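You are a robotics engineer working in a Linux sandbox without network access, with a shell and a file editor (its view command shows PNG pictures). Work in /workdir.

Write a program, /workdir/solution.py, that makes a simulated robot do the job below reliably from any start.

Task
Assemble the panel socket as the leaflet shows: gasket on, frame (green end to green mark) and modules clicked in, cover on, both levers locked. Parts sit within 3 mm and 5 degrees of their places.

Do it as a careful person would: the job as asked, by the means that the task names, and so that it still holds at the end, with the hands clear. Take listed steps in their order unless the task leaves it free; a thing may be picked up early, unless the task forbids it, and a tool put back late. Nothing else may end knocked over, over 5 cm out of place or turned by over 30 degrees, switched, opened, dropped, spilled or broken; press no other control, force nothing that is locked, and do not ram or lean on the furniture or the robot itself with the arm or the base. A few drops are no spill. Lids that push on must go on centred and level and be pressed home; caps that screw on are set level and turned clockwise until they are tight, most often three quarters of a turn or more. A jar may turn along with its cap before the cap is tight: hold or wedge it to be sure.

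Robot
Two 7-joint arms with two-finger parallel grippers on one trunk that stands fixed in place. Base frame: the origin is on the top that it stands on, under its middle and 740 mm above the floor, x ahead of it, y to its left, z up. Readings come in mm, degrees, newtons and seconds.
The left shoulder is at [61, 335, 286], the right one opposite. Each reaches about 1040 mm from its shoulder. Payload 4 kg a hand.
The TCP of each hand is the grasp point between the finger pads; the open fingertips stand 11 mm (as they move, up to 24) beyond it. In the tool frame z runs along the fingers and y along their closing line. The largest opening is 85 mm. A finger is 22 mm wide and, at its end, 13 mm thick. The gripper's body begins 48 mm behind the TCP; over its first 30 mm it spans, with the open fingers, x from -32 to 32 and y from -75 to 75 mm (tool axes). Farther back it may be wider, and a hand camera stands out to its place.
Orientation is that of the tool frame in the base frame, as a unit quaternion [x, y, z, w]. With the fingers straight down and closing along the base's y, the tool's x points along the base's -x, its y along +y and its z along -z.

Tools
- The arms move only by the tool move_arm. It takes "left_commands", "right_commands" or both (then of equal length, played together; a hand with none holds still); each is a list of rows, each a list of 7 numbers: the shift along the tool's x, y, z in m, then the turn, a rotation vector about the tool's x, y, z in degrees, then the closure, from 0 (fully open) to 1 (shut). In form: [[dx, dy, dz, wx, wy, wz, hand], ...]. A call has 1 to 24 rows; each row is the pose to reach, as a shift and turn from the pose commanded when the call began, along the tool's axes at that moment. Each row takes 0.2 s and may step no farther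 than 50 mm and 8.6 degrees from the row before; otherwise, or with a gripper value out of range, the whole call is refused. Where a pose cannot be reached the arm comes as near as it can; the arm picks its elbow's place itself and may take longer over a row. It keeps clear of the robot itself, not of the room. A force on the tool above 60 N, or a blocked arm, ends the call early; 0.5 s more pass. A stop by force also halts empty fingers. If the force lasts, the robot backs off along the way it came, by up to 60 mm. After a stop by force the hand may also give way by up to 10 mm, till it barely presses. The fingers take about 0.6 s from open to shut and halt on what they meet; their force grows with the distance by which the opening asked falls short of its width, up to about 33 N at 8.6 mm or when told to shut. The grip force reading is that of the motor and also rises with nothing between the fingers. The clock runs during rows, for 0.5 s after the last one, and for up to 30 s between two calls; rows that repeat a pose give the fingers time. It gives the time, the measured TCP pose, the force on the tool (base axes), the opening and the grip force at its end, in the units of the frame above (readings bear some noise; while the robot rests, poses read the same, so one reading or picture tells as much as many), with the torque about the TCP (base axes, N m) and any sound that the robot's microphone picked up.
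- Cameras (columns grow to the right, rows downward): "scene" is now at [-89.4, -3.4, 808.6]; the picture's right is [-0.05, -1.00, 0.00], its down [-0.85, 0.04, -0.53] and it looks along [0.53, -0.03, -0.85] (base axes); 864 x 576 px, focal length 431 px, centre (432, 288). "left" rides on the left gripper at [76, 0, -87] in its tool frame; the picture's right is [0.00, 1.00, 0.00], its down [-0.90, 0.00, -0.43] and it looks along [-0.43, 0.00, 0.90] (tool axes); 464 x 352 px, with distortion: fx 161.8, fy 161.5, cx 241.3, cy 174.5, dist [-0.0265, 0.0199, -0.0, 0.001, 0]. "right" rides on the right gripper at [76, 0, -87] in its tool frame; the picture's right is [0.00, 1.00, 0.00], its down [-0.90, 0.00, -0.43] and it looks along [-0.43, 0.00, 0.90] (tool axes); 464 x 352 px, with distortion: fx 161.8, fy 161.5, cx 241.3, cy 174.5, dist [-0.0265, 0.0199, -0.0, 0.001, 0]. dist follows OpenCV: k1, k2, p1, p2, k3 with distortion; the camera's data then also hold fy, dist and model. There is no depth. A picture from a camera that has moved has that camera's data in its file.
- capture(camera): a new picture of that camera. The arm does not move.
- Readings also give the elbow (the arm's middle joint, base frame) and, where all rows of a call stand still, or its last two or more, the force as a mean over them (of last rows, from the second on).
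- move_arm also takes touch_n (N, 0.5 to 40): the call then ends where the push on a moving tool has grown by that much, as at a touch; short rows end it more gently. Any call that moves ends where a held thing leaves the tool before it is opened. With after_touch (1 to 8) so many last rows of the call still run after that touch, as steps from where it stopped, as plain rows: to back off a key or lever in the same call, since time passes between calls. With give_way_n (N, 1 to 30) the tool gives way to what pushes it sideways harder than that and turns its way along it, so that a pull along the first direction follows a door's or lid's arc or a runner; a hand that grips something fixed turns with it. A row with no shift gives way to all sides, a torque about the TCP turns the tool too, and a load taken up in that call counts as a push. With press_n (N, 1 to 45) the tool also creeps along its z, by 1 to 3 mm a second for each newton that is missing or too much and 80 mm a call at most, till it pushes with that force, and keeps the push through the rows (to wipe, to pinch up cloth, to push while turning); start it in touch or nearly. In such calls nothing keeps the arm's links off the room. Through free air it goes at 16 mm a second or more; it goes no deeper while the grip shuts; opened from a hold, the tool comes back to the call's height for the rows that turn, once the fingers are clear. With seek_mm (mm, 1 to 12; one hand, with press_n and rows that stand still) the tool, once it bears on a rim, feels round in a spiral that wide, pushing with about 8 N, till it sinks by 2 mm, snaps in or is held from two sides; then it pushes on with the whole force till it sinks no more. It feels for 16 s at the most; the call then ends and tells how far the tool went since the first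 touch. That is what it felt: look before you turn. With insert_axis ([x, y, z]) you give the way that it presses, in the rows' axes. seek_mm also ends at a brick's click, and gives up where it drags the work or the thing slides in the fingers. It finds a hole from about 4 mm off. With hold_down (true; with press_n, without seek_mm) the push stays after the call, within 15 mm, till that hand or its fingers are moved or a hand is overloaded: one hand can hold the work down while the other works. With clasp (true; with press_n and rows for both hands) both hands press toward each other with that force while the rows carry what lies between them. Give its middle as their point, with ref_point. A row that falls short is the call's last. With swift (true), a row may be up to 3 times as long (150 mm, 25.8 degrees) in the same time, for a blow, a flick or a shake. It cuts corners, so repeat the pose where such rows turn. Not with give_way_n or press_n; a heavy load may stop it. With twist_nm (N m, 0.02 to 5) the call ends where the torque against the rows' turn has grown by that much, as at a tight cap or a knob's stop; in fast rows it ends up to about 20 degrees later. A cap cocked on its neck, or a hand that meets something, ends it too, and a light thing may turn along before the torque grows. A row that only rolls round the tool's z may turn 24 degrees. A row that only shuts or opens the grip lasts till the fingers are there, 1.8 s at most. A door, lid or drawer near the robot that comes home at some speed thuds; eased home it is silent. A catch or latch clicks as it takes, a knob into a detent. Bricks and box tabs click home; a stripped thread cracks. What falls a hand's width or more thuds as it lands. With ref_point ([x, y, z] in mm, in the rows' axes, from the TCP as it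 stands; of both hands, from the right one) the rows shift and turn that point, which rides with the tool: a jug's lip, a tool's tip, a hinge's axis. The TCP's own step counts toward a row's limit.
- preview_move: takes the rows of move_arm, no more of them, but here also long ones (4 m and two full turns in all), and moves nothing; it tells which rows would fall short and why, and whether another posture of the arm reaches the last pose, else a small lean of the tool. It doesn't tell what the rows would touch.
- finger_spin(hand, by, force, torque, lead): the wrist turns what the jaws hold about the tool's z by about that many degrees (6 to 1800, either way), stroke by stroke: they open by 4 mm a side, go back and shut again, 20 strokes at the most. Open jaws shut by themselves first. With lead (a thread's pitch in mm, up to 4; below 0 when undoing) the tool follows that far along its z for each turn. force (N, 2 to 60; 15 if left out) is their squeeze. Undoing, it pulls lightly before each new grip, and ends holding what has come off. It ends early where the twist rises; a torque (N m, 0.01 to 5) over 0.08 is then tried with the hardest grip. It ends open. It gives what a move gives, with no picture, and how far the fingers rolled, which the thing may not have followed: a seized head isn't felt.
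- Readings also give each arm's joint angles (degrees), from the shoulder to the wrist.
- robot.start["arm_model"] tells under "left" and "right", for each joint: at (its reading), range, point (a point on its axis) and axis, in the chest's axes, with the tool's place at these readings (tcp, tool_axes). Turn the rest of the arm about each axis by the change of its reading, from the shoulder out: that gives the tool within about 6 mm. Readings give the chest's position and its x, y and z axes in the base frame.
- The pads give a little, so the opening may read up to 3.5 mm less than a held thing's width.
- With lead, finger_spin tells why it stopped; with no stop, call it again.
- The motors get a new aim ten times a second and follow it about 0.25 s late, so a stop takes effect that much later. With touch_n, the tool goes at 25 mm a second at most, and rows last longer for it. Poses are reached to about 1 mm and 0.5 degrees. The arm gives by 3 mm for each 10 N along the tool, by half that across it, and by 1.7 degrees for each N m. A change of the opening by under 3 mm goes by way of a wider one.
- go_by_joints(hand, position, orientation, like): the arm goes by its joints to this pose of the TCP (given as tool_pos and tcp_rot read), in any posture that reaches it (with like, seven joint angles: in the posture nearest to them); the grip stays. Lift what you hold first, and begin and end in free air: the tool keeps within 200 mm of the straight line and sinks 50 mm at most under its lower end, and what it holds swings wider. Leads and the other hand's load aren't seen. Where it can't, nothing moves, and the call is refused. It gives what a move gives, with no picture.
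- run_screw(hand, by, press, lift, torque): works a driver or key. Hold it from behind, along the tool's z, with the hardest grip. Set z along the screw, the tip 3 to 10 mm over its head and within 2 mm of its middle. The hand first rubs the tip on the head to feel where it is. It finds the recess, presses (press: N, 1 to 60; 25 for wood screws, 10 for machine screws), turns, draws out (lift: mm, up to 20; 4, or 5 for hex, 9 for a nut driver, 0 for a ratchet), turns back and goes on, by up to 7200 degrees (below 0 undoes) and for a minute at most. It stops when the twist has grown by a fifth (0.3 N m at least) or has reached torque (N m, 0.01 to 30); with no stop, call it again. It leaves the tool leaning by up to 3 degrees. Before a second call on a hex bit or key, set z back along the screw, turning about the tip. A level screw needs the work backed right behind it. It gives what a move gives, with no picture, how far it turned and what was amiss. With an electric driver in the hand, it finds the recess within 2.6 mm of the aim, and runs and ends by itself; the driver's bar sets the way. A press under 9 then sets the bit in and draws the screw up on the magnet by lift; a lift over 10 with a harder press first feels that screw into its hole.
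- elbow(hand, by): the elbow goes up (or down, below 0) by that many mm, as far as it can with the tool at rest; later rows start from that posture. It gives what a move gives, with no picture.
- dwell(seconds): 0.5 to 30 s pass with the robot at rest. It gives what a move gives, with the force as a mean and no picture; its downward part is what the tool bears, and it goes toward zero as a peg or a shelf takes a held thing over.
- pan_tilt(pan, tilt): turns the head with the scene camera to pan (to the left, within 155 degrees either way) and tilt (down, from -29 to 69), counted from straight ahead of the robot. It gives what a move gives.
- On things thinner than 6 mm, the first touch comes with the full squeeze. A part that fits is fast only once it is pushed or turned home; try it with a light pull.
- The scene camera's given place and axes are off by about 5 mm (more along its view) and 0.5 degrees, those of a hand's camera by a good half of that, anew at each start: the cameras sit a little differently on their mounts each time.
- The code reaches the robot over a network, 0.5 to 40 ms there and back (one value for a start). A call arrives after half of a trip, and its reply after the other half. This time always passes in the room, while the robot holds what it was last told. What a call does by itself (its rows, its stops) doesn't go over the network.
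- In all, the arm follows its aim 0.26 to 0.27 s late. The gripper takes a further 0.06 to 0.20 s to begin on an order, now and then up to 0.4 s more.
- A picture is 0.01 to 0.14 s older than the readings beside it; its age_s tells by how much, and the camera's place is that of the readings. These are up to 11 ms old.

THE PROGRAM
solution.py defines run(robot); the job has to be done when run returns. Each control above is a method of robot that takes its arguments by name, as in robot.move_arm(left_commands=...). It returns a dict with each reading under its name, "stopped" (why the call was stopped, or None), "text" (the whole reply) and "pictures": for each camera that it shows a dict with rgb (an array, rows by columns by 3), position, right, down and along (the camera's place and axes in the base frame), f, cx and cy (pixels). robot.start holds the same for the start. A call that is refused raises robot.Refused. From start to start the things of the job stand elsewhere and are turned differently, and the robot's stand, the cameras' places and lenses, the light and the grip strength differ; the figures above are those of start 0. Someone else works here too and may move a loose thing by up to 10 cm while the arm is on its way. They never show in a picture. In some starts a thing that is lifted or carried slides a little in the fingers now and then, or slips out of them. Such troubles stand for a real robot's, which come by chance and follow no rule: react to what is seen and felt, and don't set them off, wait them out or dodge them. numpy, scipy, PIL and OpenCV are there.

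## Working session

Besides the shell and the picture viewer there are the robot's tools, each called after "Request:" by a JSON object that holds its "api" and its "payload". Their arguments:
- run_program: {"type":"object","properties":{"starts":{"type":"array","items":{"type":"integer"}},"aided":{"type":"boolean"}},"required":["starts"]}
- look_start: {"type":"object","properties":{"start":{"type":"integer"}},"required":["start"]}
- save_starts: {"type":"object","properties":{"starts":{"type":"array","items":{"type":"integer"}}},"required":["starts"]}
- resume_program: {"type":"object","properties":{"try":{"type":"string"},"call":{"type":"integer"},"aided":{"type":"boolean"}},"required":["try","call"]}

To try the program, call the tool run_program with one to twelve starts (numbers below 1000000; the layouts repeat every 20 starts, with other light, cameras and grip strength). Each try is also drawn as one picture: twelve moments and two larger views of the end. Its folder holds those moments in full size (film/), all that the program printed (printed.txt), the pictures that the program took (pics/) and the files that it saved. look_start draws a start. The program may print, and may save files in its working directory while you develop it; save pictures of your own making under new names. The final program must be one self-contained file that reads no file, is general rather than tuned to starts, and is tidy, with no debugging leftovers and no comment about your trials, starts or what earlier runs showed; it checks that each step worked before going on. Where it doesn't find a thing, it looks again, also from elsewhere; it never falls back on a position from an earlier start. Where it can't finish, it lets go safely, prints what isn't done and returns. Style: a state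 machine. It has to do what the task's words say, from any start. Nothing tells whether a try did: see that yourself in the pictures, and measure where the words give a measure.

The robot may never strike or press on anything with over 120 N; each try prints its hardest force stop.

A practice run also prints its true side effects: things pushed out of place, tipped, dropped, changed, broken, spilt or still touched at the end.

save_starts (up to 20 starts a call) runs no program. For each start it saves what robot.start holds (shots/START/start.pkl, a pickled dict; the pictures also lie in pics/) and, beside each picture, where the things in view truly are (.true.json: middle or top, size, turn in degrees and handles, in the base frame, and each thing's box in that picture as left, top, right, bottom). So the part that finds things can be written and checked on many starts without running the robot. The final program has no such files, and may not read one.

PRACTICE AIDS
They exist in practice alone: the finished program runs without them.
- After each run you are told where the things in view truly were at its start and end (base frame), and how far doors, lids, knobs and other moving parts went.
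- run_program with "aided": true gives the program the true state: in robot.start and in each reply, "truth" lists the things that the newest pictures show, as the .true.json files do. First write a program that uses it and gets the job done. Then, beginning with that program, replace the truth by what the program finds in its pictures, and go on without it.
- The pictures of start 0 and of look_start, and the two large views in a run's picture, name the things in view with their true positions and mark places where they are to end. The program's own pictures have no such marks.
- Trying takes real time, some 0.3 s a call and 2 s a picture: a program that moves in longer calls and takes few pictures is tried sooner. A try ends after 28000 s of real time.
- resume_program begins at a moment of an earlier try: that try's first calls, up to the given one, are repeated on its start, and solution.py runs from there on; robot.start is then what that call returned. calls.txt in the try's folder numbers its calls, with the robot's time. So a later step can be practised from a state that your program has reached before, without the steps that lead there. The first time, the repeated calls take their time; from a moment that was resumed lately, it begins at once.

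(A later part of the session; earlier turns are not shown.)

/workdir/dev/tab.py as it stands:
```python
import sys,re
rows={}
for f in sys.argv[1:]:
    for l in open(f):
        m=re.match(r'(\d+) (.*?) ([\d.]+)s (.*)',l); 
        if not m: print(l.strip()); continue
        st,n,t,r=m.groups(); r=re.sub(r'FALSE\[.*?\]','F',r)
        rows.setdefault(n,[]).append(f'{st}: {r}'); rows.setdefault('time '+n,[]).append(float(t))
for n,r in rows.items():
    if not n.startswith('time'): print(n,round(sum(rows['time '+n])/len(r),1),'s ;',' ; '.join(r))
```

```bash
cd /workdir && sed -n 1,260p src/h_assembly.py
```

```text
# ======================================================================== the state machine

LIKELY, SURE = 0.3, 0.36  # ratings from afar and from near by
SPOTTED = 0.045
MOST_TROUBLES, MOST_BUMPS, MOST_MOVES, MOST_SEARCHES = 20, 3, 20, 4
IN_HAND = np.array([2, 0.7, 0.5, 0.7, 2, 0.7])


class State(Enum):
    UNFOLD = auto()     # both arms out of the head camera's way
    LOCATE = auto()     # find the socket
    LEAFLET = auto()    # find the leaflet, the one tall thing on the table
    CALIBRATE = auto()  # fit the hand cameras' mounts on the socket, and read its marks
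    SURVEY = auto()     # find all else that is on the table
    CHOOSE = auto()     # take up the next step
    SEARCH = auto()     # look anew for a missing part
    LOOK = auto()       # measure the part from near by
    ORIENT = auto()     # tell its top from its other faces
    APPROACH = auto()   # plan a grasp and go to it
    GRASP = auto()
    INSERT = auto()
    PRESS = auto()
    CHECK = auto()
    SET_DOWN = auto()   # put the part on a free spot, to take it again
    LOCK = auto()
    RECOVER = auto()
    FINISH = auto()


class Assembly:
    """Each state is the method of its name, which gives the next state or raises Trouble."""

    def __init__(self, robot):
        self.robot = robot
        self.cell = Cell(robot)
        self.socket = None
        self.steps = None  # those that are left
        self.open_levers = {"lever at the green end": 0, "lever at the plain end": 180}
        self.part = self.plan = None
        self.lost = None  # a part that has to be searched for, at the place where it was last
        self.views = []  # the latest pictures of the part
        self.after_grasp = self.after_trouble = State.UNFOLD
        self.troubles = self.moves = self.searches = self.presses = 0

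    @property
    def arm(self):
        return self.cell.arm

    @property
    def step(self):
        return self.steps[0]

    def run(self):
        state = State.UNFOLD
        while state:
            try:
                state = getattr(self, state.name.lower())()
            except (Trouble, self.robot.Refused) as trouble:
                print(f"{state.name.lower()}: {trouble}")
                self.troubles += 1
                self.after_trouble = state if state.value < State.CHOOSE.value else State.CHOOSE
                state = State.RECOVER if self.troubles < MOST_TROUBLES + 4 else None
        undone = ["all parts"] if self.steps is None else [step.kind.name for step in self.steps]
        undone += self.open_levers
        print("Not done: " + ", ".join(undone) if undone else "The socket is assembled.")

    # -------------------------------------------------------------------- getting to know the table

    def unfold(self):
        for arm in self.cell.arms:
            arm.travel([at_height(arm.aim, max(arm.home[2, 3], arm.aim[2, 3]))], FULL_OPENING)
        for arm in sorted(self.cell.arms, key=lambda arm: -arm.sign * arm.pose[1, 3]):
            arm.unfold()
        return State.LOCATE

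    def locate(self):
        cell = self.cell
        for pan in (0, 45, -45):
            self.robot.pan_tilt(pan=pan, tilt=55)
            self.arm.rest()
            scene = View(self.robot.capture(camera="scene")["pictures"]["scene"])
            for place in blobs(SOCKET_KIND, np.eye(4), [scene], [], 400 * X, 500, 3):
                views = cell.look(place, 410, (-70,)) + cell.look(place, 410, (70,))
                for socket in find(SOCKET_KIND, views, [], place, 130):
                    if fit_shape(SOCKET, socket.pose, views, LEVEL).support > 0.35:
                        self.socket, self.views = socket, [scene, *views]
                        return State.LEAFLET
        raise Trouble("the socket isn't found")

    def leaflet(self):
        leaflet = find_leaflet(self.views, self.socket)
        for x in (-170, 170):
            self.views += self.cell.look(apply(leaflet.pose, (x, -20 * self.troubles, 0)) * [1, 1, 0], 410)
        leaflet = find_leaflet(self.views, self.socket)
        if leaflet.rating < 0.25:
            raise Trouble("the leaflet isn't found")
        self.cell.things, self.cell.floor = [self.socket, leaflet], TALLEST_PART
        return State.CALIBRATE

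    def calibrate(self):
        socket, views = self.socket, []
        for arm in sorted(self.cell.arms, key=lambda arm: arm is not self.arm):
            headings = sorted(yaw_of(socket.pose) + np.arange(0, 360, 90),
                              key=lambda heading: abs(arm.winding(flat(*socket.middle, heading) @ DOWN)))
            for choice, side in ((1, -55), (0, -45), (0, 45), (2, 55)):
                views += self.cell.look(socket.pose[:3, 3] + 50 * Z, 150, (side,), [headings[choice]], [arm])
            fits = []
            for yaw in (0, 180):
                arm.mount = NOMINAL_MOUNT
                fit = fit_shape(SOCKET, socket.pose @ turn(yaw * Z), views, LEVEL, reaches=(6, 4, 3, 2, 2, 1.5), calibrate=arm)
                fits.append((fit, arm.mount))
            fit, arm.mount = max(fits, key=lambda pair: pair[0].support)
            socket.pose = fit.pose
            if fit.support < 0.55:
                raise Trouble(f"the {arm.side} camera doesn't show the socket well")
        kinds = [marked_kind(socket, x, views) for x in SLOT_X]
        if None in kinds:
            raise Trouble("the colour marks can't be read")
        self.steps = steps_for(socket.pose, kinds)
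        return State.SURVEY

    def overview(self):
        """Pictures of the whole table round the socket; after each trouble they are taken from other places."""
        aside = apply(turn(137 * self.troubles * Z), 70 * X) if self.troubles else 0
        places = [apply(self.socket.pose, (x, y, 0)) + aside for x in (-280, 0, 280) for y in (-30, 170)]
        headings = yaw_of(self.socket.pose) + np.array([-90, 90])
        return [view for place in sorted(places, key=lambda place: -self.arm.sign * place[1])
                for view in self.cell.look(place, 290, headings=headings)]

    def find_anywhere(self, kind, views, count):
        return find(kind, views, self.cell.bodies(), apply(self.socket.pose, 60 * Y), 480, count)

    def survey(self):
        cell, views = self.cell, self.overview()
        wanted = [BOARD_KIND, STAND_KIND] + [step.kind for step in self.steps]
        for kind in (BOARD_KIND, STAND_KIND, FRAME_KIND, COVER_KIND, GASKET_KIND, *MODULE_KINDS):
            count = wanted.count(kind)
            found = self.find_anywhere(kind, views, 4 * count)[:count]
            cell.things += [thing for thing in found if thing.rating > (LIKELY if kind.loose else LIKELY / 2)]
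        cell.floor = 0
        return State.CHOOSE

    # -------------------------------------------------------------------- finding a part

    def loose_parts(self):
        return [thing for thing in self.cell.things if thing.kind.loose and not thing.fitted]

    def choose(self):
        if not self.steps:
            return State.LOCK if self.open_levers else State.FINISH
        parts = [part for part in self.loose_parts() if part.kind is self.step.kind]
        if not parts and not self.lost:
            self.lost = Thing(self.step.kind, self.socket.pose)
        if self.lost:
            return State.SEARCH if self.searches < MOST_SEARCHES else State.FINISH
        self.part = max(parts, key=lambda part: part.rating + self.step.guides(part.pose))
        return State.LOOK

    def search(self):
        """Looks round the place where the part was last, and every other time over the whole table."""
        cell, kind, others = self.cell, self.lost.kind, self.cell.bodies()
        self.searches += 1
        cell.floor = TALLEST_FALLEN_PART
        if self.searches % 2:
            middle, radius = self.lost.middle, 150 + 20 * self.searches
            views = cell.look_round(Thing(kind, at_height(self.lost.pose, 30)), 230 + 20 * self.searches, 5)
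        else:
            middle, radius, views = apply(self.socket.pose, 60 * Y), 480, self.overview()
        guesses = tumbled_guesses(kind, views, others, middle, radius, 10)
        cell.floor = 0
        for candidate in find(kind, views, others, middle, radius, 8, guesses)[:3]:
            if candidate.rating > LIKELY / 3:
                self.views = cell.look_round(candidate, count=3)
                found = find(kind, self.views, others, candidate.middle, 40, 3, [candidate.pose])
                if found and found[0].rating > SURE:
                    self.part, self.lost, self.searches = found[0], None, 0
                    cell.things.append(self.part)
                    return State.ORIENT
        raise Trouble(f"the {kind.name} isn't found")

    def look(self):
        cell, part = self.cell, self.part
        self.views = cell.look_round(part)
        found = find(part.kind, self.views, cell.bodies(part), part.middle, 25, 3, [part.pose])
        if not found or found[0].rating < SURE:
            cell.things.remove(part)
            self.lost = part
            raise Trouble(f"the {part.kind.name} is no longer where it was")
        part.pose, part.rating = found[0].pose, found[0].rating
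        return State.ORIENT

    def orient(self):
        part = self.part
        self.follow_neighbours()
        if part.kind is GASKET_KIND:
            part.pose = max(turned_over(part, 180), key=lambda way: way[2, 2])
        elif part.kind is COVER_KIND:
            self.find_opening(part)
        else:
            self.find_top(part)
        if part.kind is FRAME_KIND:
            self.find_green_end(part)
        return State.APPROACH

    def follow_neighbours(self):
        """Notes where the other loose parts in the latest pictures are now."""
        for thing in self.loose_parts():
            others = self.cell.bodies(thing)
            views = [view for view in self.views if view.shows(apply(thing.pose, thing.kind.shape.swatch), others).mean() > 0.7]
            if thing is not self.part and len(views) > 1:
                if fit_thing(thing.kind, thing.pose, views, others, FREE / 20).rating < LIKELY / 2:
                    found = find(thing.kind, self.views, others, thing.middle, 130, 4, [thing.pose])
                    if found and found[0].rating > SURE:
                        thing.pose = found[0].pose

    def find_green_end(self, frame):
        """Turns the frame's pose so that its green end is at +x."""
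        others = self.cell.bodies(frame)
        ways = [frame.pose, frame.pose @ turn(180 * Z)]
        for way in [None, *ways]:
            self.views += [] if way is None else self.cell.look_at_face(frame, way[:3, 0])
            greens = [green_at(pose, self.views, others) for pose in ways]
            if max(greens) > 0.04 + 2 * min(greens):
                frame.pose = ways[np.argmax(greens)]
                return
        raise Trouble("the frame's green end doesn't show")

    def find_top(self, part):
        """Turns the part's pose so that its top is the face with the holes."""
        others = self.cell.bodies(part)
        ways = sorted(turned_over(part, 90 if part.kind.is_module else 180), key=lambda way: -way[2, 2])
        spots = []
        for way in ways:
            if way[2, 2] > -0.7 and holes_on(Thing(part.kind, way), self.views, others) is None:
                self.views += self.cell.look_at_face(part, way[:3, 2])
            spots.append(holes_on(Thing(part.kind, way), self.views, others))
            if way[2, 2] > 0.7 and (spots[-1] or 0) > SPOTTED:
                break
        way = ways[np.argmax([1.3 * SPOTTED if value is None else value for value in spots])]
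        part.pose = fit_thing(part.kind, way, self.views, others, LEVEL).pose

    def find_opening(self, cover):
        """Turns the cover's pose so that its open side is below."""
        others, ways = self.cell.bodies(cover), turned_over(cover, 180)
        for way in ways if abs(cover.pose[2, 2]) < 0.7 else ():
            self.views += self.cell.look_at_face(cover, way[:3, 2])
        cover.pose = best_of(fit_thing(cover.kind, way, self.views, others, LEVEL) for way in ways).pose

    # -------------------------------------------------------------------- taking it

    def approach(self):
        cell, part = self.cell, self.part
        if part.kind is self.step.kind and self.step.guides(part.pose) and self.presses < 2:
            self.presses += 1
            self.arm.heard_snap = False
            return State.PRESS if self.step.top else State.CHECK
        if part.kind is self.step.kind and self.take_up(fitting_plans(part, self.step, cell)):
            self.after_grasp = State.INSERT
```

```bash
cd /workdir && sed -n 261,500p src/h_assembly.py
```

```text
            return State.GRASP
        self.moves += 1
        if self.moves < MOST_MOVES and self.take_up(moving_plans(part, cell, self.socket)):
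            self.after_grasp = State.SET_DOWN
            return State.GRASP
        neighbours = [thing for thing in self.loose_parts() if thing is not part and thing.body.gap(part.body) < 60]
        if self.moves < MOST_MOVES and neighbours and part.kind is self.step.kind:
            self.part = min(neighbours, key=lambda thing: thing.body.gap(part.body))
            return State.LOOK
        raise Trouble(f"there is no way to take the {part.kind.name}")

    def take_up(self, plans):
        """Brings a hand over the part for the first of the plans that its arm can follow to the end."""
        for self.plan in plans[:8]:
            over, tool = self.plan.way_in(self.part)
            goal = self.plan.goal @ self.plan.grasp.tool
            across = self.plan.arm.sweep(shift(0, 0, 80) @ tool, shift(0, 0, 50) @ goal)
            self.cell.use(self.plan.arm)
            if self.cell.go(over, self.plan.pick.opening, [tool, *across[::len(across) // 5 + 1], across[-1], goal]):
                return True
        return False

    def grasp(self):
        cell, arm, part, plan = self.cell, self.arm, self.part, self.plan
        view, others = arm.picture(), cell.bodies(part)
        if view.shows(apply(part.pose, part.kind.shape.swatch), others).mean() > 0.3:
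            fit = fit_shape(part.kind.shape, part.pose, [view], LEVEL, others)
            if fit.support < 0.3 or np.linalg.norm(Thing(part.kind, fit.pose).middle - part.middle) > 3.5:
                raise Trouble(f"the {part.kind.name} isn't under the hand")
            leans = angle_between(part.pose, levelled(part.kind.shape, part.pose)) > 1
            part.pose = fit_shape(part.kind.shape, fit.pose, [view, *self.views], FREE / 8 if leans else LEVEL, others).pose
        tool = plan.way_in(part)[-1]
        cell.failed.append(tool)
        if not arm.move(tool, step=5, hold=1, touch_n=10) and distance(arm.pose, tool) > 2.5:
            raise Trouble("the fingers met something beside the part")
        arm.settle(tool, 0.9)
        miss = (inverse(arm.pose) @ tool)[:3, 3] * [1, 0, 1]
        arm.move(opening=0)
        if not self.holds():
            raise Trouble(f"the fingers didn't close on the {part.kind.name}")
        cell.things.remove(part)
        cell.held = Thing(part.kind, shift(miss) @ inverse(plan.grasp.tool))
        freed = shift(plan.pick.slide + 2 * Z) @ arm.aim
        if not arm.move(shift(2 * Z) @ arm.aim, freed, shift(50 * Z) @ freed, step=10, touch_n=20):
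            if self.holds():
                arm.move(tool, step=5, touch_n=10)
                self.let_go()
            raise Trouble(f"the {part.kind.name} didn't come free")
        cell.failed.pop()
        self.inspect()
        return self.after_grasp

    def holds(self):
        return self.plan.grasp.least_width - 5 < self.arm.width < self.plan.grasp.width + 2.5

    def inspect(self):
        """Measures how the part sits in the fingers, where it may have slid."""
        view, held = self.arm.picture(), self.cell.held
        if not self.holds():
            raise Trouble(f"the {held.kind.name} has left the fingers")
        tips = fingertip_reach(self.arm.width) * Z

        def fit_from(slide, sag, tilt):
            pose = view.tool @ shift(slide, 0, sag) @ turn_about(tips, tilt * Y) @ held.pose
            return fit_shape(held.kind.shape, pose, [view], IN_HAND, axes=view.tool[:3, :3])

        fit = fit_from(0, 0, 0)
        if fit.support < 0.5:
            slid = max(itertools.starmap(fit_from, itertools.product((0, -4, 4), (0, 3, 6), (0, -8, 8))),
                       key=lambda fit: fit.support)
            fit = slid if slid.support > fit.support + 0.2 else fit
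        if fit.support > 0.35:
            held.pose = inverse(view.tool) @ fit.pose

    # -------------------------------------------------------------------- putting it

    def tool_for(self, pose, height=0.0):
        """The tool's pose that brings the held part this high over a pose."""
        return shift(0, 0, height) @ pose @ inverse(self.cell.held.pose)

    def height_over(self, pose):
        return (self.arm.pose @ self.cell.held.pose)[2, 3] - pose[2, 3]

    def carry(self, pose, height):
        if not self.cell.go(self.tool_for(pose, height), 0):
            raise Trouble(f"there is no way on with the {self.cell.held.kind.name}")

    def let_go(self):
        """Opens the fingers a little and draws them back; the part stays where it is."""
        cell, arm = self.cell, self.arm
        self.part = Thing(cell.held.kind, arm.pose @ cell.held.pose)
        arm.move(opening=self.plan.grasp.width + RELEASE_MARGIN)
        cell.things.append(self.part)
        cell.held = None
        arm.move(arm.aim @ shift(0, 0, -self.plan.grasp.depth - 20), step=10)

    def lower(self, seat, height):
        """Lowers the held part to that height over its seat, or till it bears on something."""
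        for _ in range(4):
            rest = self.height_over(seat) - height
            if rest < 0.8 or self.arm.force[2] > 6:
                return
            if not self.arm.move(shift(0, 0, -max(rest, 1.5)) @ self.arm.aim, step=1.5, hold=2, touch_n=10):
                return

    def insert(self):
        arm, step = self.arm, self.step
        seat = shift(0, 0, -step.release) @ self.plan.goal
        self.carry(seat, step.clear)
        arm.heard_snap = False
        for _ in range(2):
            self.inspect()
            if arm.move(self.tool_for(seat, step.clear), self.tool_for(seat, step.entry + 3), step=5, touch_n=10):
                arm.settle(self.tool_for(seat, step.entry + 2.5))
                self.lower(seat, step.release)
            if self.holds() and self.height_over(seat) > step.release + 2.5:
                arm.seek(12)
            if self.holds() and self.height_over(seat) < step.release + 2.5:
                self.let_go()
                return State.PRESS if step.top else State.CHECK
            arm.move(shift(0, 0, step.clear - self.height_over(seat)) @ arm.aim, step=10)
        raise Trouble(f"the {step.kind.name} doesn't go in")

    def press(self):
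        """With shut fingers. A part that stands higher than it would in its guide is not pushed."""
        cell, step = self.cell, self.step
        clicked = self.arm.heard_snap
        level = step.seat[2, 3] + step.top + fingertip_reach(0)
        over = cell.reach([(0, arm, at_height(step.seat, level + step.entry + 9) @ turn(yaw * Z) @ DOWN)
                           for arm in cell.arms for yaw in range(0, 360, 90)], 0)
        if over is None:
            raise Trouble(f"the {step.kind.name} can't be reached to be pressed")
        arm = self.arm
        arm.heard_snap, home = clicked, False
        arm.settle(over, 1)
        if arm.move(shift(0, 0, level + step.entry - 6 - arm.pose[2, 3]) @ arm.aim, step=2.5, hold=2, touch_n=4):
            for depth in (6, 10, 13):
                arm.move(at_height(arm.aim, level - depth), step=2.5, hold=2, touch_n=25)
                home = arm.pose[2, 3] < level + 1.5 and arm.force[2] > 5
                if arm.force[2] > 25 or home and (arm.heard_snap or step.kind is COVER_KIND):
                    break
        arm.move(at_height(arm.aim, over[2, 3]))
        if not home:
            raise Trouble(f"the {step.kind.name} doesn't go home")
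        return self.done(step.seat) if step.kind.is_module and arm.heard_snap else State.CHECK

    def check(self):
        part, step = self.part, self.step
        part.pose = min(step.seats(), key=lambda seat: angle_between(seat, part.pose))
        views, others = self.cell.look_round(part, 150), self.cell.bodies(part)
        fit = fit_shape(part.kind.shape, part.pose, views, FREE / 8, [body for body in others if body.gap(part.body) > -1])
        if fit.support < 0.35 or distance(fit.pose, part.pose) > 2.5 or angle_between(fit.pose, part.pose) > 4:
            raise Trouble(f"the {part.kind.name} doesn't sit in its place")
        return self.done(part.pose)

    def done(self, seat):
        self.part.pose, self.part.fitted = seat, True
        self.steps.pop(0)
        self.presses = 0
        return State.CHOOSE

    def set_down(self):
        arm, goal = self.arm, self.plan.goal
        self.carry(goal, 25)
        self.inspect()
        arm.move(self.tool_for(goal, 25), self.tool_for(goal, 5), step=5, touch_n=10)
        arm.move(shift(0, 0, -12) @ arm.aim, step=1, touch_n=4)
        self.let_go()
        return State.LOOK if self.part.kind is self.step.kind else State.CHOOSE

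    # -------------------------------------------------------------------- the levers

    def lock(self):
        """Takes a lever's bar by its ends and swings it up to its stop."""
        cell = self.cell
        name, yaw = next(iter(self.open_levers.items()))
        end = self.socket.pose @ turn(yaw * Z)
        grips = [apply(end @ shift(5, 0, fingertip_reach(LEVER_WIDTH) - 7) @ turn_about(LEVER_PIVOT, -angle * Y), OPEN_BAR)
                 for angle in np.linspace(0, LEVER_SWING + 3, 10)]
        over = cell.reach([(0, arm, flat(*grips[0] + 85 * Z, yaw_of(end) + half) @ DOWN)
                           for arm in cell.arms for half in (0, 180)], 80)
        if over is None:
            raise Trouble(f"the {name} can't be reached")
        arm = self.arm
        arc = [shift(grip - over[:3, 3]) @ over for grip in grips]
        if not arm.move(arc[0], step=5, hold=1, touch_n=10):
            raise Trouble(f"the fingers met something beside the {name}")
        arm.move(opening=0)
        if abs(arm.width - LEVER_WIDTH) < 4:
            arm.move(*arc[1:], step=2.5, hold=2, touch_n=35)
        arm.move(opening=76)
        arm.move(at_height(arm.aim, over[2, 3]))
        views = cell.look(apply(end, (55, 0, 80)), 160, fault=lambda eye: abs(apply(inverse(end), eye)[0] - 55) / 8)
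        if not views or lever_reach(end, views[0]) > LOCKED_BAR[0] + BAR_RADIUS + 2:
            raise Trouble(f"the {name} isn't locked")
        del self.open_levers[name]
        return State.CHOOSE

    # -------------------------------------------------------------------- trouble, and the end

    def recover(self):
        """Frees the hand. A part that is still held is set down; one that has fallen is searched for."""
        cell, arm = self.cell, self.arm
        arm.rest()
        arm.aim = arm.pose
        if cell.held and not self.holds():
            self.lost, cell.held = Thing(cell.held.kind, arm.pose @ cell.held.pose), None
        if cell.held:
            if self.after_grasp is State.INSERT and self.find_spot():
                self.after_grasp = State.SET_DOWN
                return State.SET_DOWN
            arm.move(shift(0, 0, -self.height_over(np.eye(4)) - 40) @ arm.aim, step=3, touch_n=5)
            self.let_go()
        elif arm.opening == 0:
            arm.move(opening=min(arm.width + RELEASE_MARGIN, FULL_OPENING))
        arm.move(at_height(arm.aim, max(arm.aim[2, 3], 160)), step=15)
        hopeless = self.troubles >= MOST_TROUBLES or sum(arm.bumps for arm in cell.arms) >= MOST_BUMPS
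        return State.FINISH if hopeless else self.after_trouble

    def find_spot(self):
        """Changes the plan so that the held part goes to a free spot. Tells whether there is one."""
        cell, arm = self.cell, self.arm
        part = Thing(cell.held.kind, arm.pose @ cell.held.pose)
        goals = standings(part, inverse(cell.held.pose), free_spots(part, cell, self.socket))
        for _, goal in sorted(goals, key=lambda goal: goal[0] + cell.effort(arm, self.tool_for(goal[1]))):
            if arm.strain(self.tool_for(goal)) < 1 and cell.room(self.tool_for(goal, 5), arm.width, cell.bodies()) > 3:
                self.plan.goal = goal
                return True
        return False

    def finish(self):
        self.cell.park()


def run(robot):
    Assembly(robot).run()
```

```bash
cd /workdir && cat dev/hook.py dev/drop.py dev/lg.py dev/ed.py dev/res.py dev/build.sh
```

```text
# ---- development hooks
import pickle, time, traceback
np.set_printoptions(suppress=True, precision=1, linewidth=200)
LOG = []
class Dev:
    sups = []; job = None; truth = []; t = 0; calls = 0; last = None; state = ''
OUT = open('dev.txt', 'w')
_print = print
def say(*a): _print(f'[{Dev.calls} {Dev.t:.0f}s]', *a, file=OUT, flush=True)
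def print(*a): say('>>>', *a); _print(*a)
JOINTS = []
def fmt(T): return f"{T[:3,3].round(1)} r{rotvec_between(np.eye(4),T).round(1)}"
def rel(T): return inverse(Dev.job.socket.pose) @ T
def snapshot(job):
    c = job.cell
    kinds = [SOCKET_KIND, LEAFLET_KIND, BOARD_KIND, STAND_KIND, FRAME_KIND, COVER_KIND, GASKET_KIND, *MODULE_KINDS]
    return dict(things=[(kinds.index(t.kind), t.pose.tolist(), t.rating, t.fitted) for t in c.things], floor=c.floor,
                arm=c.arms.index(c.arm), arms=[(a.aim.tolist(), a.mount.tolist(), a.opening) for a in c.arms],
                left=len(job.steps or []), levers=dict(job.open_levers), calls=Dev.calls,
                part=c.things.index(job.part) if job.part in c.things else None,
                held=c.held and (kinds.index(c.held.kind), c.held.pose.tolist()))
def restore(job, d):
    c = job.cell
    kinds = [SOCKET_KIND, LEAFLET_KIND, BOARD_KIND, STAND_KIND, FRAME_KIND, COVER_KIND, GASKET_KIND, *MODULE_KINDS]
    c.things = [Thing(kinds[k], np.array(p), r, f) for k, p, r, f in d['things']]; c.floor = d['floor']; c.arm = c.arms[d['arm']]
    for a, (aim, mount, opening) in zip(c.arms, d['arms']): a.aim, a.mount, a.opening = np.array(aim), np.array(mount), opening
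    job.socket = c.things[0]; K = {k.colour[0]: k for k in MODULE_KINDS}
    job.steps = steps_for(job.socket.pose, [K[x] for x in 'owbwpy'])[9 - d['left']:]; job.open_levers = d['levers']; Dev.calls = d['calls']
class Spy:
    def __init__(s, robot): s.r = robot; s.start = robot.start; s.Refused = robot.Refused
    def __getattr__(s, k):
        f = getattr(s.r, k)
        def call(**kw):
            Dev.calls += 1
            r = f(**kw); Dev.t = r.get('t', Dev.t); Dev.last = r
            if 'left_joint angles' in r: JOINTS.append((Dev.calls, k, *[[r[a + x] for x in ('_tool_pos', '_tcp_rot', '_joint angles', '_elbow')] for a in ('left', 'right')]))
            if k == 'capture': Dev.truth = r.get('truth', [])
            if k == 'preview_move' and any('fall short' in x for x in r): say('   preview:', r['text'][:260].replace('\n', ' '))
            if 'left the tool' in str(r.get('stopped')): say('    LOST', r['text'][:400].replace('\n', ' '), fmt(rel(Dev.job.arm.aim)), apply(inverse(Dev.job.socket.pose), r[Dev.job.arm.side + '_tool_pos']), Dev.state)
            if r.get('stopped') or r.get('heard'): say('   ', k, r.get('heard') or '', (r.get('stopped') or '').split('): ')[-1][:60])
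            return r
        return call
def true_of(thing, pose=None):
    m = apply(thing.pose if pose is None else pose, thing.kind.shape.middle); w = thing.kind.name.split()[0]
    c = [t for t in Dev.truth if w in t['name'] and (w != 'socket')]
    if not c: return ''
    t = min(c, key=lambda t: np.linalg.norm(m - t['centre']))
    return f"err{(m - t['centre']).round(1)} tilt{t.get('tilt')}"
def wrap(cls, name, after=None, before=None):
    f = getattr(cls, name)
    def g(self, *a, **k):
        x = before(self, *a, **k) if before else None
        r = f(self, *a, **k)
        if after: after(self, r, x, *a, **k)
        return r
    setattr(cls, name, g)
def keepview(self, r, x, picture, arm=None):
    LOG.append(dict(tag=Dev.state, calls=Dev.calls, png=cv2.imencode('.png', self.rgb.astype(np.uint8))[1], f=self.focal, c=self.centre, lens=self.lens, tool=getattr(self, 'tool', None),
                    mount=arm and arm.mount, side=arm and arm.side, width=arm and arm.width, placed=getattr(self, 'placed', None), truth=Dev.truth, snap=snapshot(Dev.job)))
wrap(View, '__init__', keepview)
SNAPS = []
def enter(name):
    def before(self):
        Dev.state = name
        if name == 'choose': SNAPS.append(snapshot(self)); say('CHOOSE', self.steps[0].kind.name if self.steps else '', f'cpu{time.process_time():.0f}')
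    return before
def report(name):
    def after(self, r, x):
        p = self.part
        if name == 'leaflet': say('located', fmt(self.socket.pose), [round(t.rating, 2) for t in self.cell.things], [(apply(self.cell.things[1].pose @ turn(-60 * X), (0, 95, 0))[:2] - t['centre'][:2]).round() for t in Dev.truth if t['name'] == 'leaflet'])
        if name == 'calibrate': say('socket', fmt(self.socket.pose), [fmt(inverse(NOMINAL_MOUNT) @ a.mount) for a in self.cell.arms], ''.join(s.kind.name[0] for s in self.steps))
        if name == 'survey': say('survey', ' '.join(f'{t.kind.name[:3]}{t.rating:.2f}{rel(shift(t.middle))[:2,3].round().astype(int)}' for t in self.cell.things))
        if name == 'orient': say('  look', p.kind.name, f'{p.rating:.2f}', rel(shift(p.middle))[:3, 3].round(), f'tilt{tilt_of(p.pose):.0f}', true_of(p), len(self.views))
        if name == 'approach' and r is State.GRASP:
            q = self.plan; say('  plan', q.arm.side, self.after_grasp.name, f'cost{q.cost:.1f} g{q.grasp.cost:.1f} p{q.pick.cost:.1f} w{q.grasp.width} open{q.pick.opening} d{q.grasp.depth:.1f} lean{180-tilt_of(p.pose@q.grasp.tool):.0f} slide{q.pick.slide}')
        if name == 'press': say('  pressed', r.name, self.arm.heard_snap)
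        if name in ('check', 'lock', 'search', 'set_down', 'recover'): say('  ', name, '->', r.name, true_of(p) if name == 'check' else '')
    return after
for st in State: wrap(Assembly, st.name.lower(), report(st.name.lower()), enter(st.name.lower()))
wrap(Assembly, 'inspect', lambda s, r, x: say('    in hand', fmt(shift(-apply(x, s.cell.held.kind.shape.middle)) @ s.cell.held.pose @ shift(s.cell.held.kind.shape.middle) @ inverse(shift(-x[:3, 3]) @ x)), f'w{s.arm.width} sup{Dev.sups[0]:.2f}/{max(Dev.sups):.2f}', true_of(s.cell.held, s.arm.pose @ s.cell.held.pose)), lambda s: (Dev.sups.clear(), s.cell.held.pose.copy())[1])
def moved(self, r, x, *a, **k):
    j = Dev.job
    if Dev.state == 'lock' and k.get('touch_n') == 35: say('    arc', self.width, self.force)
    if Dev.state == 'insert' and (k.get('step') == 1.5 or 'seek_mm' in k): say('    seek to' if 'seek_mm' in k else '    down to', f'{j.height_over(j.step.seat):.1f}', self.force, (inverse(j.step.seat) @ self.pose @ j.cell.held.pose)[:2, 3])
    if Dev.state == 'press' and k.get('touch_n'): say('    press', f'{self.pose[2,3]-j.step.seat[2,3]-j.step.top-fingertip_reach(0):.1f}', self.force)
wrap(Arm, 'move', moved)
_fit = fit_shape
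def fit_shape(*a, **k):
    f = _fit(*a, **k)
    if 'axes' in k: Dev.sups.append(f.support)
    elif Dev.state in ('check', 'calibrate') or Dev.state == 'grasp' and len(a[2]) == 1 or Dev.state == 'locate' and len(a) == 4: say('    fit', Dev.state, f'{f.support:.2f}', fmt(inverse(a[1]) @ f.pose))
    return f
_lr = lever_reach
def lever_reach(end, view):
    r = _lr(end, view); say('    lever reach', r, apply(inverse(end), view.camera[:3, 3]), [t.get('now') for t in Dev.truth if 'lever' in t['name']]); return r
_holes = holes_on
def holes_on(m, v, o):
    r = _holes(m, v, o)
    if m.pose[2, 2] < .7 or not r or r < .07: say('    holes', m.pose[:3, 2].round(1), r and round(r, 3))
    return r
_find = find
def find(kind, *a, **k):
    r = _find(kind, *a, **k)
    if Dev.state == 'search' or Dev.state == 'look' and (not r or r[0].rating < SURE): say('    found', ' | '.join(f'{t.rating:.2f} t{tilt_of(t.pose):.0f} {true_of(t)}' for t in r[:3]))
    return r
RESUME = None
def run(robot):
    job = Dev.job = Assembly(Spy(robot)); Dev.state = ''
    if RESUME:
        restore(job, RESUME); job.unfold = lambda: State.CHOOSE
    try: job.run()
    except Exception: traceback.print_exc(); print(traceback.format_exc())
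    print('troubles', job.troubles, 'moves', job.moves, f'cpu{time.process_time():.0f}', __import__('resource').getrusage(0).ru_maxrss // 1024, 'MB')
    pickle.dump(LOG, open('log.pkl', 'wb')); pickle.dump(SNAPS, open('snaps.pkl', 'wb')); pickle.dump(JOINTS, open('joints.pkl', 'wb'))

# ---- deliberate drops
_carry = Assembly.carry
def carry(self, pose, height):
    if not hasattr(Dev, 'rng'):
        Dev.rng = np.random.default_rng(int(abs(self.robot.start['pictures']['scene']['position'][0] * 1e4)) + SEED); Dev.dropped = set()
        Dev.first = Dev.rng.choice(FIRSTS)
    n = 9 - len(self.steps)
    if Dev.state != 'insert' or n in Dev.dropped or n < Dev.first or n in SKIP or Dev.rng.random() > (1 if n in (0, 1, 8) else MODULES): return _carry(self, pose, height)
    Dev.dropped.add(n); arm = self.arm
    path = self.cell.route(self.tool_for(pose, height), 0)
    if not path or not arm.can_follow(path): return _carry(self, pose, height)
    cut = int(Dev.rng.integers(1, len(path))); start = max(0, cut - 20)
    if start: arm.move(*path[:start])
    rows = path[start:cut + 1]; c = arm.commands(rows); k = arm.side + '_commands'
    for r in c[k][-2:]: r[6] = 1 - (arm.width + 10) / 85
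    arm.read(self.robot.move_arm(**c)); arm.aim = rows[-1]
    say('DROP', self.cell.held.kind.name, cut, len(path), rel(arm.aim @ self.cell.held.pose)[:3, 3].round())
    arm.move(shift(0, 0, 40) @ arm.aim); arm.move(opening=0); self.troubles -= 1
    raise Trouble('dropped')
Assembly.carry = carry
SEED, FIRSTS, SKIP, MODULES = 0, [0, 0, 0, 1, 1, 2], (), 0.5
import sys; sys.path.insert(0,'/workdir/dev')
from t3 import *
KINDS=[s.SOCKET_KIND,s.LEAFLET_KIND,s.BOARD_KIND,s.STAND_KIND,s.FRAME_KIND,s.COVER_KIND,s.GASKET_KIND,*s.MODULE_KINDS]
def logs(run):
    L=load(run); last={l['side']:l['mount'] for l in L}
    for l in L: l['view']=mkview(l,last[l['side']] if l['tag'] in('calibrate','locate') else None)
    return L
def things(l): return [s.Thing(KINDS[k],np.array(p),r,f) for k,p,r,f in l['snap']['things']]
def held(l):
    h=l['snap']['held']; return h and s.Thing(KINDS[h[0]],l['tool']@np.array(h[1]))
def at(L,a,b=None): return [l for l in L if a<=l['calls']<=(b or a)]
def crop(v,p,r):
    c=v.project(np.array(p,float)).astype(int); H,W=v.rgb.shape[:2]; c=np.clip(c,r,[W-r,H-r]); return (c[0]-r,c[1]-r,c[0]+r,c[1]+r)
def fmt(T): return f"{T[:3,3].round(1)} r{s.rotvec_between(np.eye(4),T).round(1)}"
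import types
def cell_from(l,st):
    start=pickle.load(open(f'/workdir/shots/{st%20}/start.pkl','rb')); c=s.Cell(types.SimpleNamespace(start=start)); d=l['snap']
    c.things=things(l); c.floor=d['floor']; c.arm=c.arms[d['arm']]
    for a,(aim,mount,op) in zip(c.arms,d['arms']): a.aim,a.mount,a.opening,a.width=np.array(aim),np.array(mount),op,op; a.pose=a.aim
    return c
def sub(p,a,b,new):
    t=open(p).read(); i=t.index(a); j=t.index(b,i); open(p,'w').write(t[:i]+new+t[j:])
def rep(p,a,b):
    t=open(p).read(); assert t.count(a)==1,(a,t.count(a)); open(p,'w').write(t.replace(a,b))
B,C,D,A,F,G,H,K=['/workdir/src/'+x for x in('b_shapes.py','c_vision.py','d_finding.py','e_arm.py','f_cell.py','g_planning.py','h_assembly.py')]+['/workdir/dev/hook.py']
import sys,pickle,glob
S=pickle.load(open(glob.glob(f'/workdir/runs/{sys.argv[1]}*/snaps.pkl')[0],'rb'))
d=[x for x in S if x['calls']==int(sys.argv[2])][0]
import numpy as np
def clean(o):
    if isinstance(o,dict): return {k:clean(v) for k,v in o.items()}
    if isinstance(o,(list,tuple)): return [clean(v) for v in o]
    if isinstance(o,np.generic): return o.item()
    return o
open('/workdir/dev/resume.py','w').write('RESUME = '+repr(clean(d))+'\n')
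#!/bin/bash
cd /workdir; cat src/*.py "$@" > solution.py; python3 -m py_compile solution.py
```

```bash
cd /workdir && for s in 23 29; do echo "=== $s"; grep -v "fit \|in hand\|down to\|press \|holes" runs/026_start$s/dev.txt | cut -c1-220 | tail -60; done
```

```text
=== 23
[171 238s] >>> look: the frame is no longer where it was
[173 247s]    recover -> CHOOSE 
[173 247s] CHOOSE frame cpu73
[198 276s]     found 0.74 t7 err[-0.1 -1.  -1. ] tilt8 | 0.46 t94 err[-140.2  -52.   148.6] tilt8 | 0.17 t88 err[ 82.3 102.8 151. ] tilt8
[213 322s]     found 0.78 t7 err[ 0.1 -0.9 -0.6] tilt8
[213 322s]    search -> ORIENT 
[213 322s]   look frame 0.78 [-42. 100.  17.] tilt7 err[ 0.1 -0.9 -0.6] tilt8 3
[215 333s]   plan right INSERT cost0.1 g0.0 p0.0 w36.6 open52.6 d12.0 lean7 slide[0. 0. 0.]
[227 349s] DROP frame 11 12 [-0. -0. 92.]
[229 351s] >>> insert: dropped
[232 354s]    recover -> CHOOSE 
[232 354s] CHOOSE frame cpu139
[252 378s]     found 0.73 t0 err[ 1.4 -1.  -1. ] tilt0 | 0.10 t107 err[ 9.2 74.9 95.7] tilt0
[266 422s]     found 0.67 t0 err[ 1.4 -0.8 -1. ] tilt0
[266 422s]    search -> ORIENT 
[266 422s]   look frame 0.67 [-7. -7. 84.] tilt0 err[ 1.4 -0.8 -1. ] tilt0 3
[269 436s]   plan right INSERT cost0.2 g0.0 p0.0 w36.6 open52.6 d12.0 lean0 slide[0. 0. 0.]
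[292 465s]     move_arm snap 
[293 466s]   pressed CHECK True
[301 474s]    check -> CHOOSE err[ 0.6 -0.5  0. ] tilt0
[301 474s] CHOOSE orange module cpu238
[310 483s]   look orange module 0.88 [-128.  109.   17.] tilt0 err[-0.6 -0.2 -0. ] tilt0 2
[312 489s]   plan right INSERT cost0.1 g0.0 p0.0 w30.0 open46.0 d15.0 lean0 slide[0. 0. 0.]
[338 522s]     move_arm snap 
[339 523s]   pressed CHOOSE True
[339 523s] CHOOSE white module cpu243
[348 536s]   look white module 0.80 [-15. -96.  17.] tilt0 err[ 0.6 -0.5  0. ] tilt0 2
[351 543s]   plan right INSERT cost0.2 g0.1 p0.0 w30.0 open46.0 d11.0 lean0 slide[0. 0. 0.]
[362 557s] DROP white module 7 8 [-26.  -0. 109.]
[364 559s] >>> insert: dropped
[367 561s]    recover -> CHOOSE 
[367 561s] CHOOSE white module cpu249
[388 588s]     found 0.21 t90 err[-5.   2.9 11.5] tilt90 | 0.05 t0 err[-82.6 -52.6  21. ] tilt90 | 0.04 t90 err[-99.8  42.4 -78.5] tilt59
[402 632s]     found 0.06 t90 err[-8.  41.8  0.5] tilt90
[402 632s] >>> search: the white module isn't found
[404 638s]    recover -> CHOOSE 
[404 638s] CHOOSE white module cpu320
[431 667s]     found 0.58 t94 err[-150.2 -146.2   40.1] tilt59 | 0.24 t19 err[ -95.5 -217.5  -69.1] tilt59 | 0.15 t155 err[-255.   239.   -64.7] tilt59
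[444 707s]     found 0.05 t104 err[-130.9 -147.6   34.5] tilt59 | 0.01 t90 err[-149.9 -152.3  -89.5] tilt59
[457 724s]     found 0.10 t16 err[ -97.  -216.9  -71.5] tilt59 | 0.05 t90 err[ -60.2 -214.8  -89.5] tilt59
[470 743s]     found 0.05 t23 err[-266.6  255.2  -72.8] tilt59
[470 743s] >>> search: the white module isn't found
[472 750s]    recover -> CHOOSE 
[472 750s] CHOOSE white module cpu361
[499 789s]     found 0.26 t94 err[-2.8  6.5 13.4] tilt90 | 0.19 t133 err[-100.7 -213.5  -51.3] tilt59 | 0.11 t42 err[-205.7  119.7   38.3] tilt59
[514 834s]     found 0.05 t90 err[-11.1  47.2   0.5] tilt90 | 0.02 t0 err[ 4.  24.8 21. ] tilt90
[528 858s]     found 0.07 t121 err[-103.  -207.2  -45. ] tilt59 | 0.04 t90 err[ -54.4 -220.7  -89.5] tilt59
[546 890s]     found 0.00 t83 err[-190.4  110.8   69.4] tilt59
[546 890s] >>> search: the white module isn't found
[548 892s]    recover -> CHOOSE 
[548 892s] CHOOSE white module cpu441
[577 924s]     found 0.15 t90 err[ 6.4 -4.8 11.5] tilt90 | 0.15 t145 err[-290.2   32.3   63.7] tilt59 | 0.12 t88 err[-260.   257.9  -18.6] tilt59
[591 971s]     found 0.09 t6 err[ 6.6  3.2 19.2] tilt90 | 0.01 t90 err[-11.3 -39.3   0.5] tilt90
[603 992s]     found 0.02 t90 err[-295.    71.4  -85.5] tilt59 | 0.01 t89 err[-251.5   59.7  -94.9] tilt59 | 0.01 t140 err[-279.5   39.9   73.2] tilt59
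[617 1014s]     found 0.03 t90 err[-267.5  255.   -89.5] tilt59 | 0.00 t78 err[-260.8  269.5  -37.6] tilt59
[617 1014s] >>> search: the white module isn't found
[619 1020s]    recover -> CHOOSE 
[619 1020s] CHOOSE white module cpu498
[622 1030s] >>> Not done: white module, blue module, white module, purple module, yellow module, cover, lever at the green end, lever at the plain end
[622 1030s] >>> troubles 5 moves 0 cpu500 370 MB
=== 29
[486 806s]   pressed CHOOSE True
[486 806s] CHOOSE blue module cpu295
[495 816s]   look blue module 0.66 [-150.  157.   17.] tilt0 err[ 0.2 -0.5 -0. ] tilt0 2
[497 820s]   plan right INSERT cost0.1 g0.1 p0.0 w30.0 open46.0 d11.0 lean0 slide[0. 0. 0.]
[520 852s]     move_arm snap 
[521 852s]   pressed CHOOSE True
[521 852s] CHOOSE white module cpu298
[546 890s]     found 0.64 t86 err[-141.7 -155.2   40.5] tilt0 | 0.22 t131 err[-166.1 -113.9   53.7] tilt0 | 0.08 t0 err[-11.  -21.5  -0. ] tilt0
[561 937s]     found 0.01 t77 err[-152.4 -143.    38.5] tilt0 | 0.01 t51 err[-112.  -113.6  -51.8] tilt0 | 0.01 t90 err[-131.7 -130.1  -76.5] tilt0
[576 955s]     found 0.06 t0 err[-168.1  -93.5  -67. ] tilt0 | 0.02 t133 err[-154.8 -126.3   67.6] tilt0 | 0.01 t15 err[-140.6  -89.2  -47.4] tilt0
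[576 955s] >>> search: the white module isn't found
[578 961s]    recover -> CHOOSE 
[578 961s] CHOOSE white module cpu365
[610 1002s]     found 0.06 t97 err[-316.3  -21.3  -83.1] tilt0 | 0.05 t96 err[-348.6   20.5  -76.2] tilt0 | 0.05 t25 err[-412.8  -52.4  -62.5] tilt0
[610 1002s] >>> search: the white module isn't found
[612 1033s]    recover -> CHOOSE 
[612 1033s] CHOOSE white module cpu402
[635 1068s]    preview: left hand would fall short: row 6, 7, 8, 9, 10, 11, 12 (row 6: joint 1 at its end (1 is at the shoulder); short by 7.0 mm and 1.0 degrees; another posture of the arm reaches the last pose)
[636 1068s]    preview: left hand would fall short: row 9, 10, 11, 12 (row 9: joint 1 at its end (1 is at the shoulder); short by 4.0 mm and 2.0 degrees; another posture of the arm reaches the last pose)
[641 1074s]     found 0.42 t122 err[-140.4 -169.9   22.1] tilt0 | 0.05 t11 err[ 6.1 -0.5 11.5] tilt0 | 0.04 t14 err[-187.1  -96.2  -58.6] tilt0
[642 1074s]    preview: left hand would fall short: row 5, 6, 7, 8, 9, 10, 11, 12 (row 5: joint 1 at its end (1 is at the shoulder); short by 9.0 mm and 1.0 degrees; another posture of the arm reaches the last pose)
[643 1074s]    preview: left hand would fall short: row 7, 8, 9, 10, 11, 12, 13 (row 7: joint 1 at its end (1 is at the shoulder); short by 24.0 mm and 2.0 degrees; another posture of the arm reaches the last pose)
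[644 1074s]    preview: left hand would fall short: row 5, 6, 7, 8, 9, 10, 11 (row 5: joint 1 at its end (1 is at the shoulder); short by 12.0 mm and 1.0 degrees; another posture of the arm reaches the last pose)
[645 1074s]    preview: left hand would fall short: row 8, 9, 10, 11, 12, 13, 14 (row 8: joint 1 at its end (1 is at the shoulder); short by 27.0 mm and 6.0 degrees; another posture of the arm reaches the last pose)
[646 1074s]    preview: left hand would fall short: row 7, 8, 9, 10, 11, 12, 13, 14 (row 7: joint 1 at its end (1 is at the shoulder); short by 32.0 mm and 1.0 degrees; another posture of the arm reaches the last pose)
[647 1074s]    preview: left hand would fall short: row 6, 7, 8, 9, 10, 11, 12 (row 6: joint 1 at its end (1 is at the shoulder); short by 25.0 mm and 3.0 degrees; another posture of the arm reaches the last pose)
[648 1074s]    preview: left hand would fall short: row 6, 7, 8, 9, 10, 11, 12, 13, 14 (row 6: joint 1 at its end (1 is at the shoulder); short by 29.0 mm and 6.0 degrees; another posture of the arm reaches the last pose
[649 1074s]    preview: left hand would fall short: row 6, 7, 8, 9, 10, 11, 12, 13, 14 (row 6: joint 1 at its end (1 is at the shoulder); short by 24.0 mm and 2.0 degrees; another posture of the arm reaches the last pose
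[650 1074s]    preview: left hand would fall short: row 6, 7, 8, 9, 10, 11, 12, 13, 14 (row 6: joint 1 at its end (1 is at the shoulder); short by 4.0 mm and 1.0 degrees; another posture of the arm reaches the last pose)
[651 1074s]    preview: left hand would fall short: row 6, 7, 8, 9, 10, 11, 12, 13, 14, 15 (row 6: joint 1 at its end (1 is at the shoulder); short by 37.0 mm and 6.0 degrees; another posture of the arm reaches the last 
[652 1074s]    preview: left hand would fall short: row 5, 6, 7, 8, 9, 10, 11, 12 (row 5: joint 1 at its end (1 is at the shoulder); short by 9.0 mm and 1.0 degrees; another posture of the arm reaches the last pose)
[653 1074s]    preview: left hand would fall short: row 7, 8, 9, 10, 11, 12, 13 (row 7: joint 1 at its end (1 is at the shoulder); short by 24.0 mm and 2.0 degrees; another posture of the arm reaches the last pose)
[654 1074s]    preview: left hand would fall short: row 5, 6, 7, 8, 9, 10, 11 (row 5: joint 1 at its end (1 is at the shoulder); short by 12.0 mm and 1.0 degrees; another posture of the arm reaches the last pose)
[655 1074s]    preview: left hand would fall short: row 8, 9, 10, 11, 12, 13, 14 (row 8: joint 1 at its end (1 is at the shoulder); short by 27.0 mm and 6.0 degrees; another posture of the arm reaches the last pose)
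[656 1074s]    preview: left hand would fall short: row 7, 8, 9, 10, 11, 12, 13, 14 (row 7: joint 1 at its end (1 is at the shoulder); short by 32.0 mm and 1.0 degrees; another posture of the arm reaches the last pose)
[657 1074s]    preview: left hand would fall short: row 6, 7, 8, 9, 10, 11, 12 (row 6: joint 1 at its end (1 is at the shoulder); short by 25.0 mm and 3.0 degrees; another posture of the arm reaches the last pose)
[658 1074s]    preview: left hand would fall short: row 6, 7, 8, 9, 10, 11, 12, 13, 14 (row 6: joint 1 at its end (1 is at the shoulder); short by 29.0 mm and 6.0 degrees; another posture of the arm reaches the last pose
[659 1074s]    preview: left hand would fall short: row 6, 7, 8, 9, 10, 11, 12, 13, 14 (row 6: joint 1 at its end (1 is at the shoulder); short by 24.0 mm and 2.0 degrees; another posture of the arm reaches the last pose
[660 1074s]    preview: left hand would fall short: row 6, 7, 8, 9, 10, 11, 12, 13, 14 (row 6: joint 1 at its end (1 is at the shoulder); short by 4.0 mm and 1.0 degrees; another posture of the arm reaches the last pose)
[661 1074s]    preview: left hand would fall short: row 6, 7, 8, 9, 10, 11, 12, 13, 14, 15 (row 6: joint 1 at its end (1 is at the shoulder); short by 37.0 mm and 6.0 degrees; another posture of the arm reaches the last 
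[662 1074s]    preview: left hand would fall short: row 5, 6, 7, 8, 9, 10, 11, 12 (row 5: joint 1 at its end (1 is at the shoulder); short by 9.0 mm and 1.0 degrees; another posture of the arm reaches the last pose)
[663 1074s]    preview: left hand would fall short: row 7, 8, 9, 10, 11, 12, 13 (row 7: joint 1 at its end (1 is at the shoulder); short by 24.0 mm and 2.0 degrees; another posture of the arm reaches the last pose)
[664 1074s]    preview: left hand would fall short: row 5, 6, 7, 8, 9, 10, 11 (row 5: joint 1 at its end (1 is at the shoulder); short by 12.0 mm and 1.0 degrees; another posture of the arm reaches the last pose)
[665 1074s]    preview: left hand would fall short: row 8, 9, 10, 11, 12, 13, 14 (row 8: joint 1 at its end (1 is at the shoulder); short by 27.0 mm and 6.0 degrees; another posture of the arm reaches the last pose)
[666 1074s]    preview: left hand would fall short: row 7, 8, 9, 10, 11, 12, 13, 14 (row 7: joint 1 at its end (1 is at the shoulder); short by 32.0 mm and 1.0 degrees; another posture of the arm reaches the last pose)
[667 1074s]    preview: left hand would fall short: row 6, 7, 8, 9, 10, 11, 12 (row 6: joint 1 at its end (1 is at the shoulder); short by 25.0 mm and 3.0 degrees; another posture of the arm reaches the last pose)
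[668 1074s]    preview: left hand would fall short: row 6, 7, 8, 9, 10, 11, 12, 13, 14 (row 6: joint 1 at its end (1 is at the shoulder); short by 29.0 mm and 6.0 degrees; another posture of the arm reaches the last pose
[669 1074s]    preview: left hand would fall short: row 6, 7, 8, 9, 10, 11, 12, 13, 14 (row 6: joint 1 at its end (1 is at the shoulder); short by 24.0 mm and 2.0 degrees; another posture of the arm reaches the last pose
[670 1074s]    preview: left hand would fall short: row 6, 7, 8, 9, 10, 11, 12, 13, 14 (row 6: joint 1 at its end (1 is at the shoulder); short by 4.0 mm and 1.0 degrees; another posture of the arm reaches the last pose)
[671 1074s]    preview: left hand would fall short: row 6, 7, 8, 9, 10, 11, 12, 13, 14, 15 (row 6: joint 1 at its end (1 is at the shoulder); short by 37.0 mm and 6.0 degrees; another posture of the arm reaches the last 
[671 1074s]     found 0.00 t124 err[-142.7 -168.6   20.7] tilt0
[671 1074s] >>> search: the white module isn't found
[673 1111s]    recover -> CHOOSE 
[673 1111s] CHOOSE white module cpu456
[701 1148s]     found 0.09 t82 err[-334.   149.4  -62.9] tilt0 | 0.08 t90 err[-305.   -19.3  -76.5] tilt0 | 0.05 t76 err[-251.6   62.3   47.1] tilt0
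[701 1148s] >>> search: the white module isn't found
[703 1180s]    recover -> CHOOSE 
[703 1180s] CHOOSE white module cpu500
[705 1185s] >>> Not done: white module, purple module, yellow module, cover, lever at the green end, lever at the plain end
[705 1185s] >>> troubles 5 moves 1 cpu500 368 MB
```

```bash
cd /workdir && cat dev/t3.py | head -70; cat dev/u17.py; cat dev/both.sh; ls runs/026_start23 | head -20
```

```text
import sys,time; sys.path.insert(0,'dev')
from show import *
np.set_printoptions(suppress=True,precision=1,linewidth=200)
KN={'gasket':s.GASKET_KIND,'socket cover':s.COVER_KIND,'module frame':s.FRAME_KIND,'module stand':s.STAND_KIND,'ribbed parts board':s.BOARD_KIND}
def kind_of(n): return KN.get(n) or {k.colour:k for k in s.MODULE_KINDS}.get(n.split()[0] if n.endswith('module') else '')
def err(th,T):
    c=[t for t in T if kind_of(t['name']) is th.kind]
    if not c: return 'n/a'
    t=min(c,key=lambda t:np.linalg.norm(th.middle-t['centre']))
    d=th.middle-t['centre']
    if np.linalg.norm(d)>25: return f'FALSE{th.middle.round(0)}'
    tl=s.tilt_of(th.pose); tl=min(tl,180-tl)
    return f"d{np.linalg.norm(d[:2]):.1f},z{d[2]:.0f},y{(s.yaw_of(th.pose)-t['yaw']+90)%180-90:.0f},t{tl-t['tilt']:.0f}"
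def leaflet(T):
    lf=[t for t in T if t['name']=='leaflet'][0]
    return s.flat(*lf['centre'][:2],0,lf['yaw'])@s.shift(0,-95,4.3)@s.turn(60*s.X)
RB=s.Body(np.array([s.box(100,100,(0,100)),s.box((-130,110),70,(100,170)),s.box((-150,30),90,(100,700)),s.box((10,110),(280,380),(0,340)),s.box((10,110),(-280,-380),(0,340))]),np.eye(4))
if __name__=='__main__':
  names=sys.argv[1].split(',')
  for st in (list(map(int,sys.argv[2].split(','))) if len(sys.argv)>2 else dataset()):
    L,S,T=loadset(st)
    V=[l['view'] for l in L if l['tag']=='survey']
    O=[RB,s.Body(s.SOCKET.solids,S),s.Body(s.LEAFLET.solids,leaflet(T))]
    for k in [*list(KN.values())[::-1],*s.MODULE_KINDS]:
        t0=time.time(); F=s.find(k,V,O,s.apply(S,[0,60,0]),480,8 if k.colour=='white' else 4)
        O+=[f.body for f in F[:2 if k.colour=='white' else 1] if f.rating>.3]
        if any(n in k.name for n in names): print(st,k.name,f'{time.time()-t0:.1f}s',' | '.join(f'{f.rating:.2f} {err(f,T)}' for f in F[:3 if k.colour=='white' else 2]))
from lg import *
ims=[]
for run,a,b,p,k in (('021_start14',299,345,(610,-361,18),s.FRAME_KIND),('021_start2',100,150,(427,92,49),s.GASKET_KIND)):
    L=logs(run); LL=at(L,a,b); LL.sort(key=lambda l:np.linalg.norm(l['view'].camera[:3,3]-p)+1000*(not l['view'].shows(np.array([p],float),[])[0]))
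    V=[l['view'] for l in LL[:5]]; O=[s.ROBOT]+[t.body for t in things(LL[0]) if t.kind is not k]
    t0=time.time(); G=s.tumbled_guesses(k,V,O,np.array(p)+[30,30,0],170,8); t1=time.time()
    R=[s.refine(k,g,V,O) for g in G]; print(f'{t1-t0:.0f}s {time.time()-t1:.0f}s')
    for g,r in zip(G,R): print(f'{s.likelihood(k,g[None],V,O,1.5)[0]:.2f}',s.apply(g,k.shape.middle)-p,f'{s.tilt_of(g):.0f} -> {r.rating:.2f}',r.middle-p,f'{s.tilt_of(r.pose):.0f}')
    r=s.best_of(R)
    for v in V[:4]: ims.append(overlay(v,[(k.shape,r.pose)],crop(v,p,75),2))
sheet(ims,4,'dev/v.png',1)
cd /workdir; export OMP_NUM_THREADS=1 OPENBLAS_NUM_THREADS=1; (python3 dev/$1.py $2 0,3,10,2,4,5 > /tmp/a.txt &  python3 dev/$1.py $2 7,8,13,14,15,16 > /tmp/b.txt; wait); python3 dev/tab.py /tmp/a.txt /tmp/b.txt
calls.txt
dev.txt
film
film.png
joints.pkl
log.pkl
pics
printed.txt
snaps.pkl
solution.py
```

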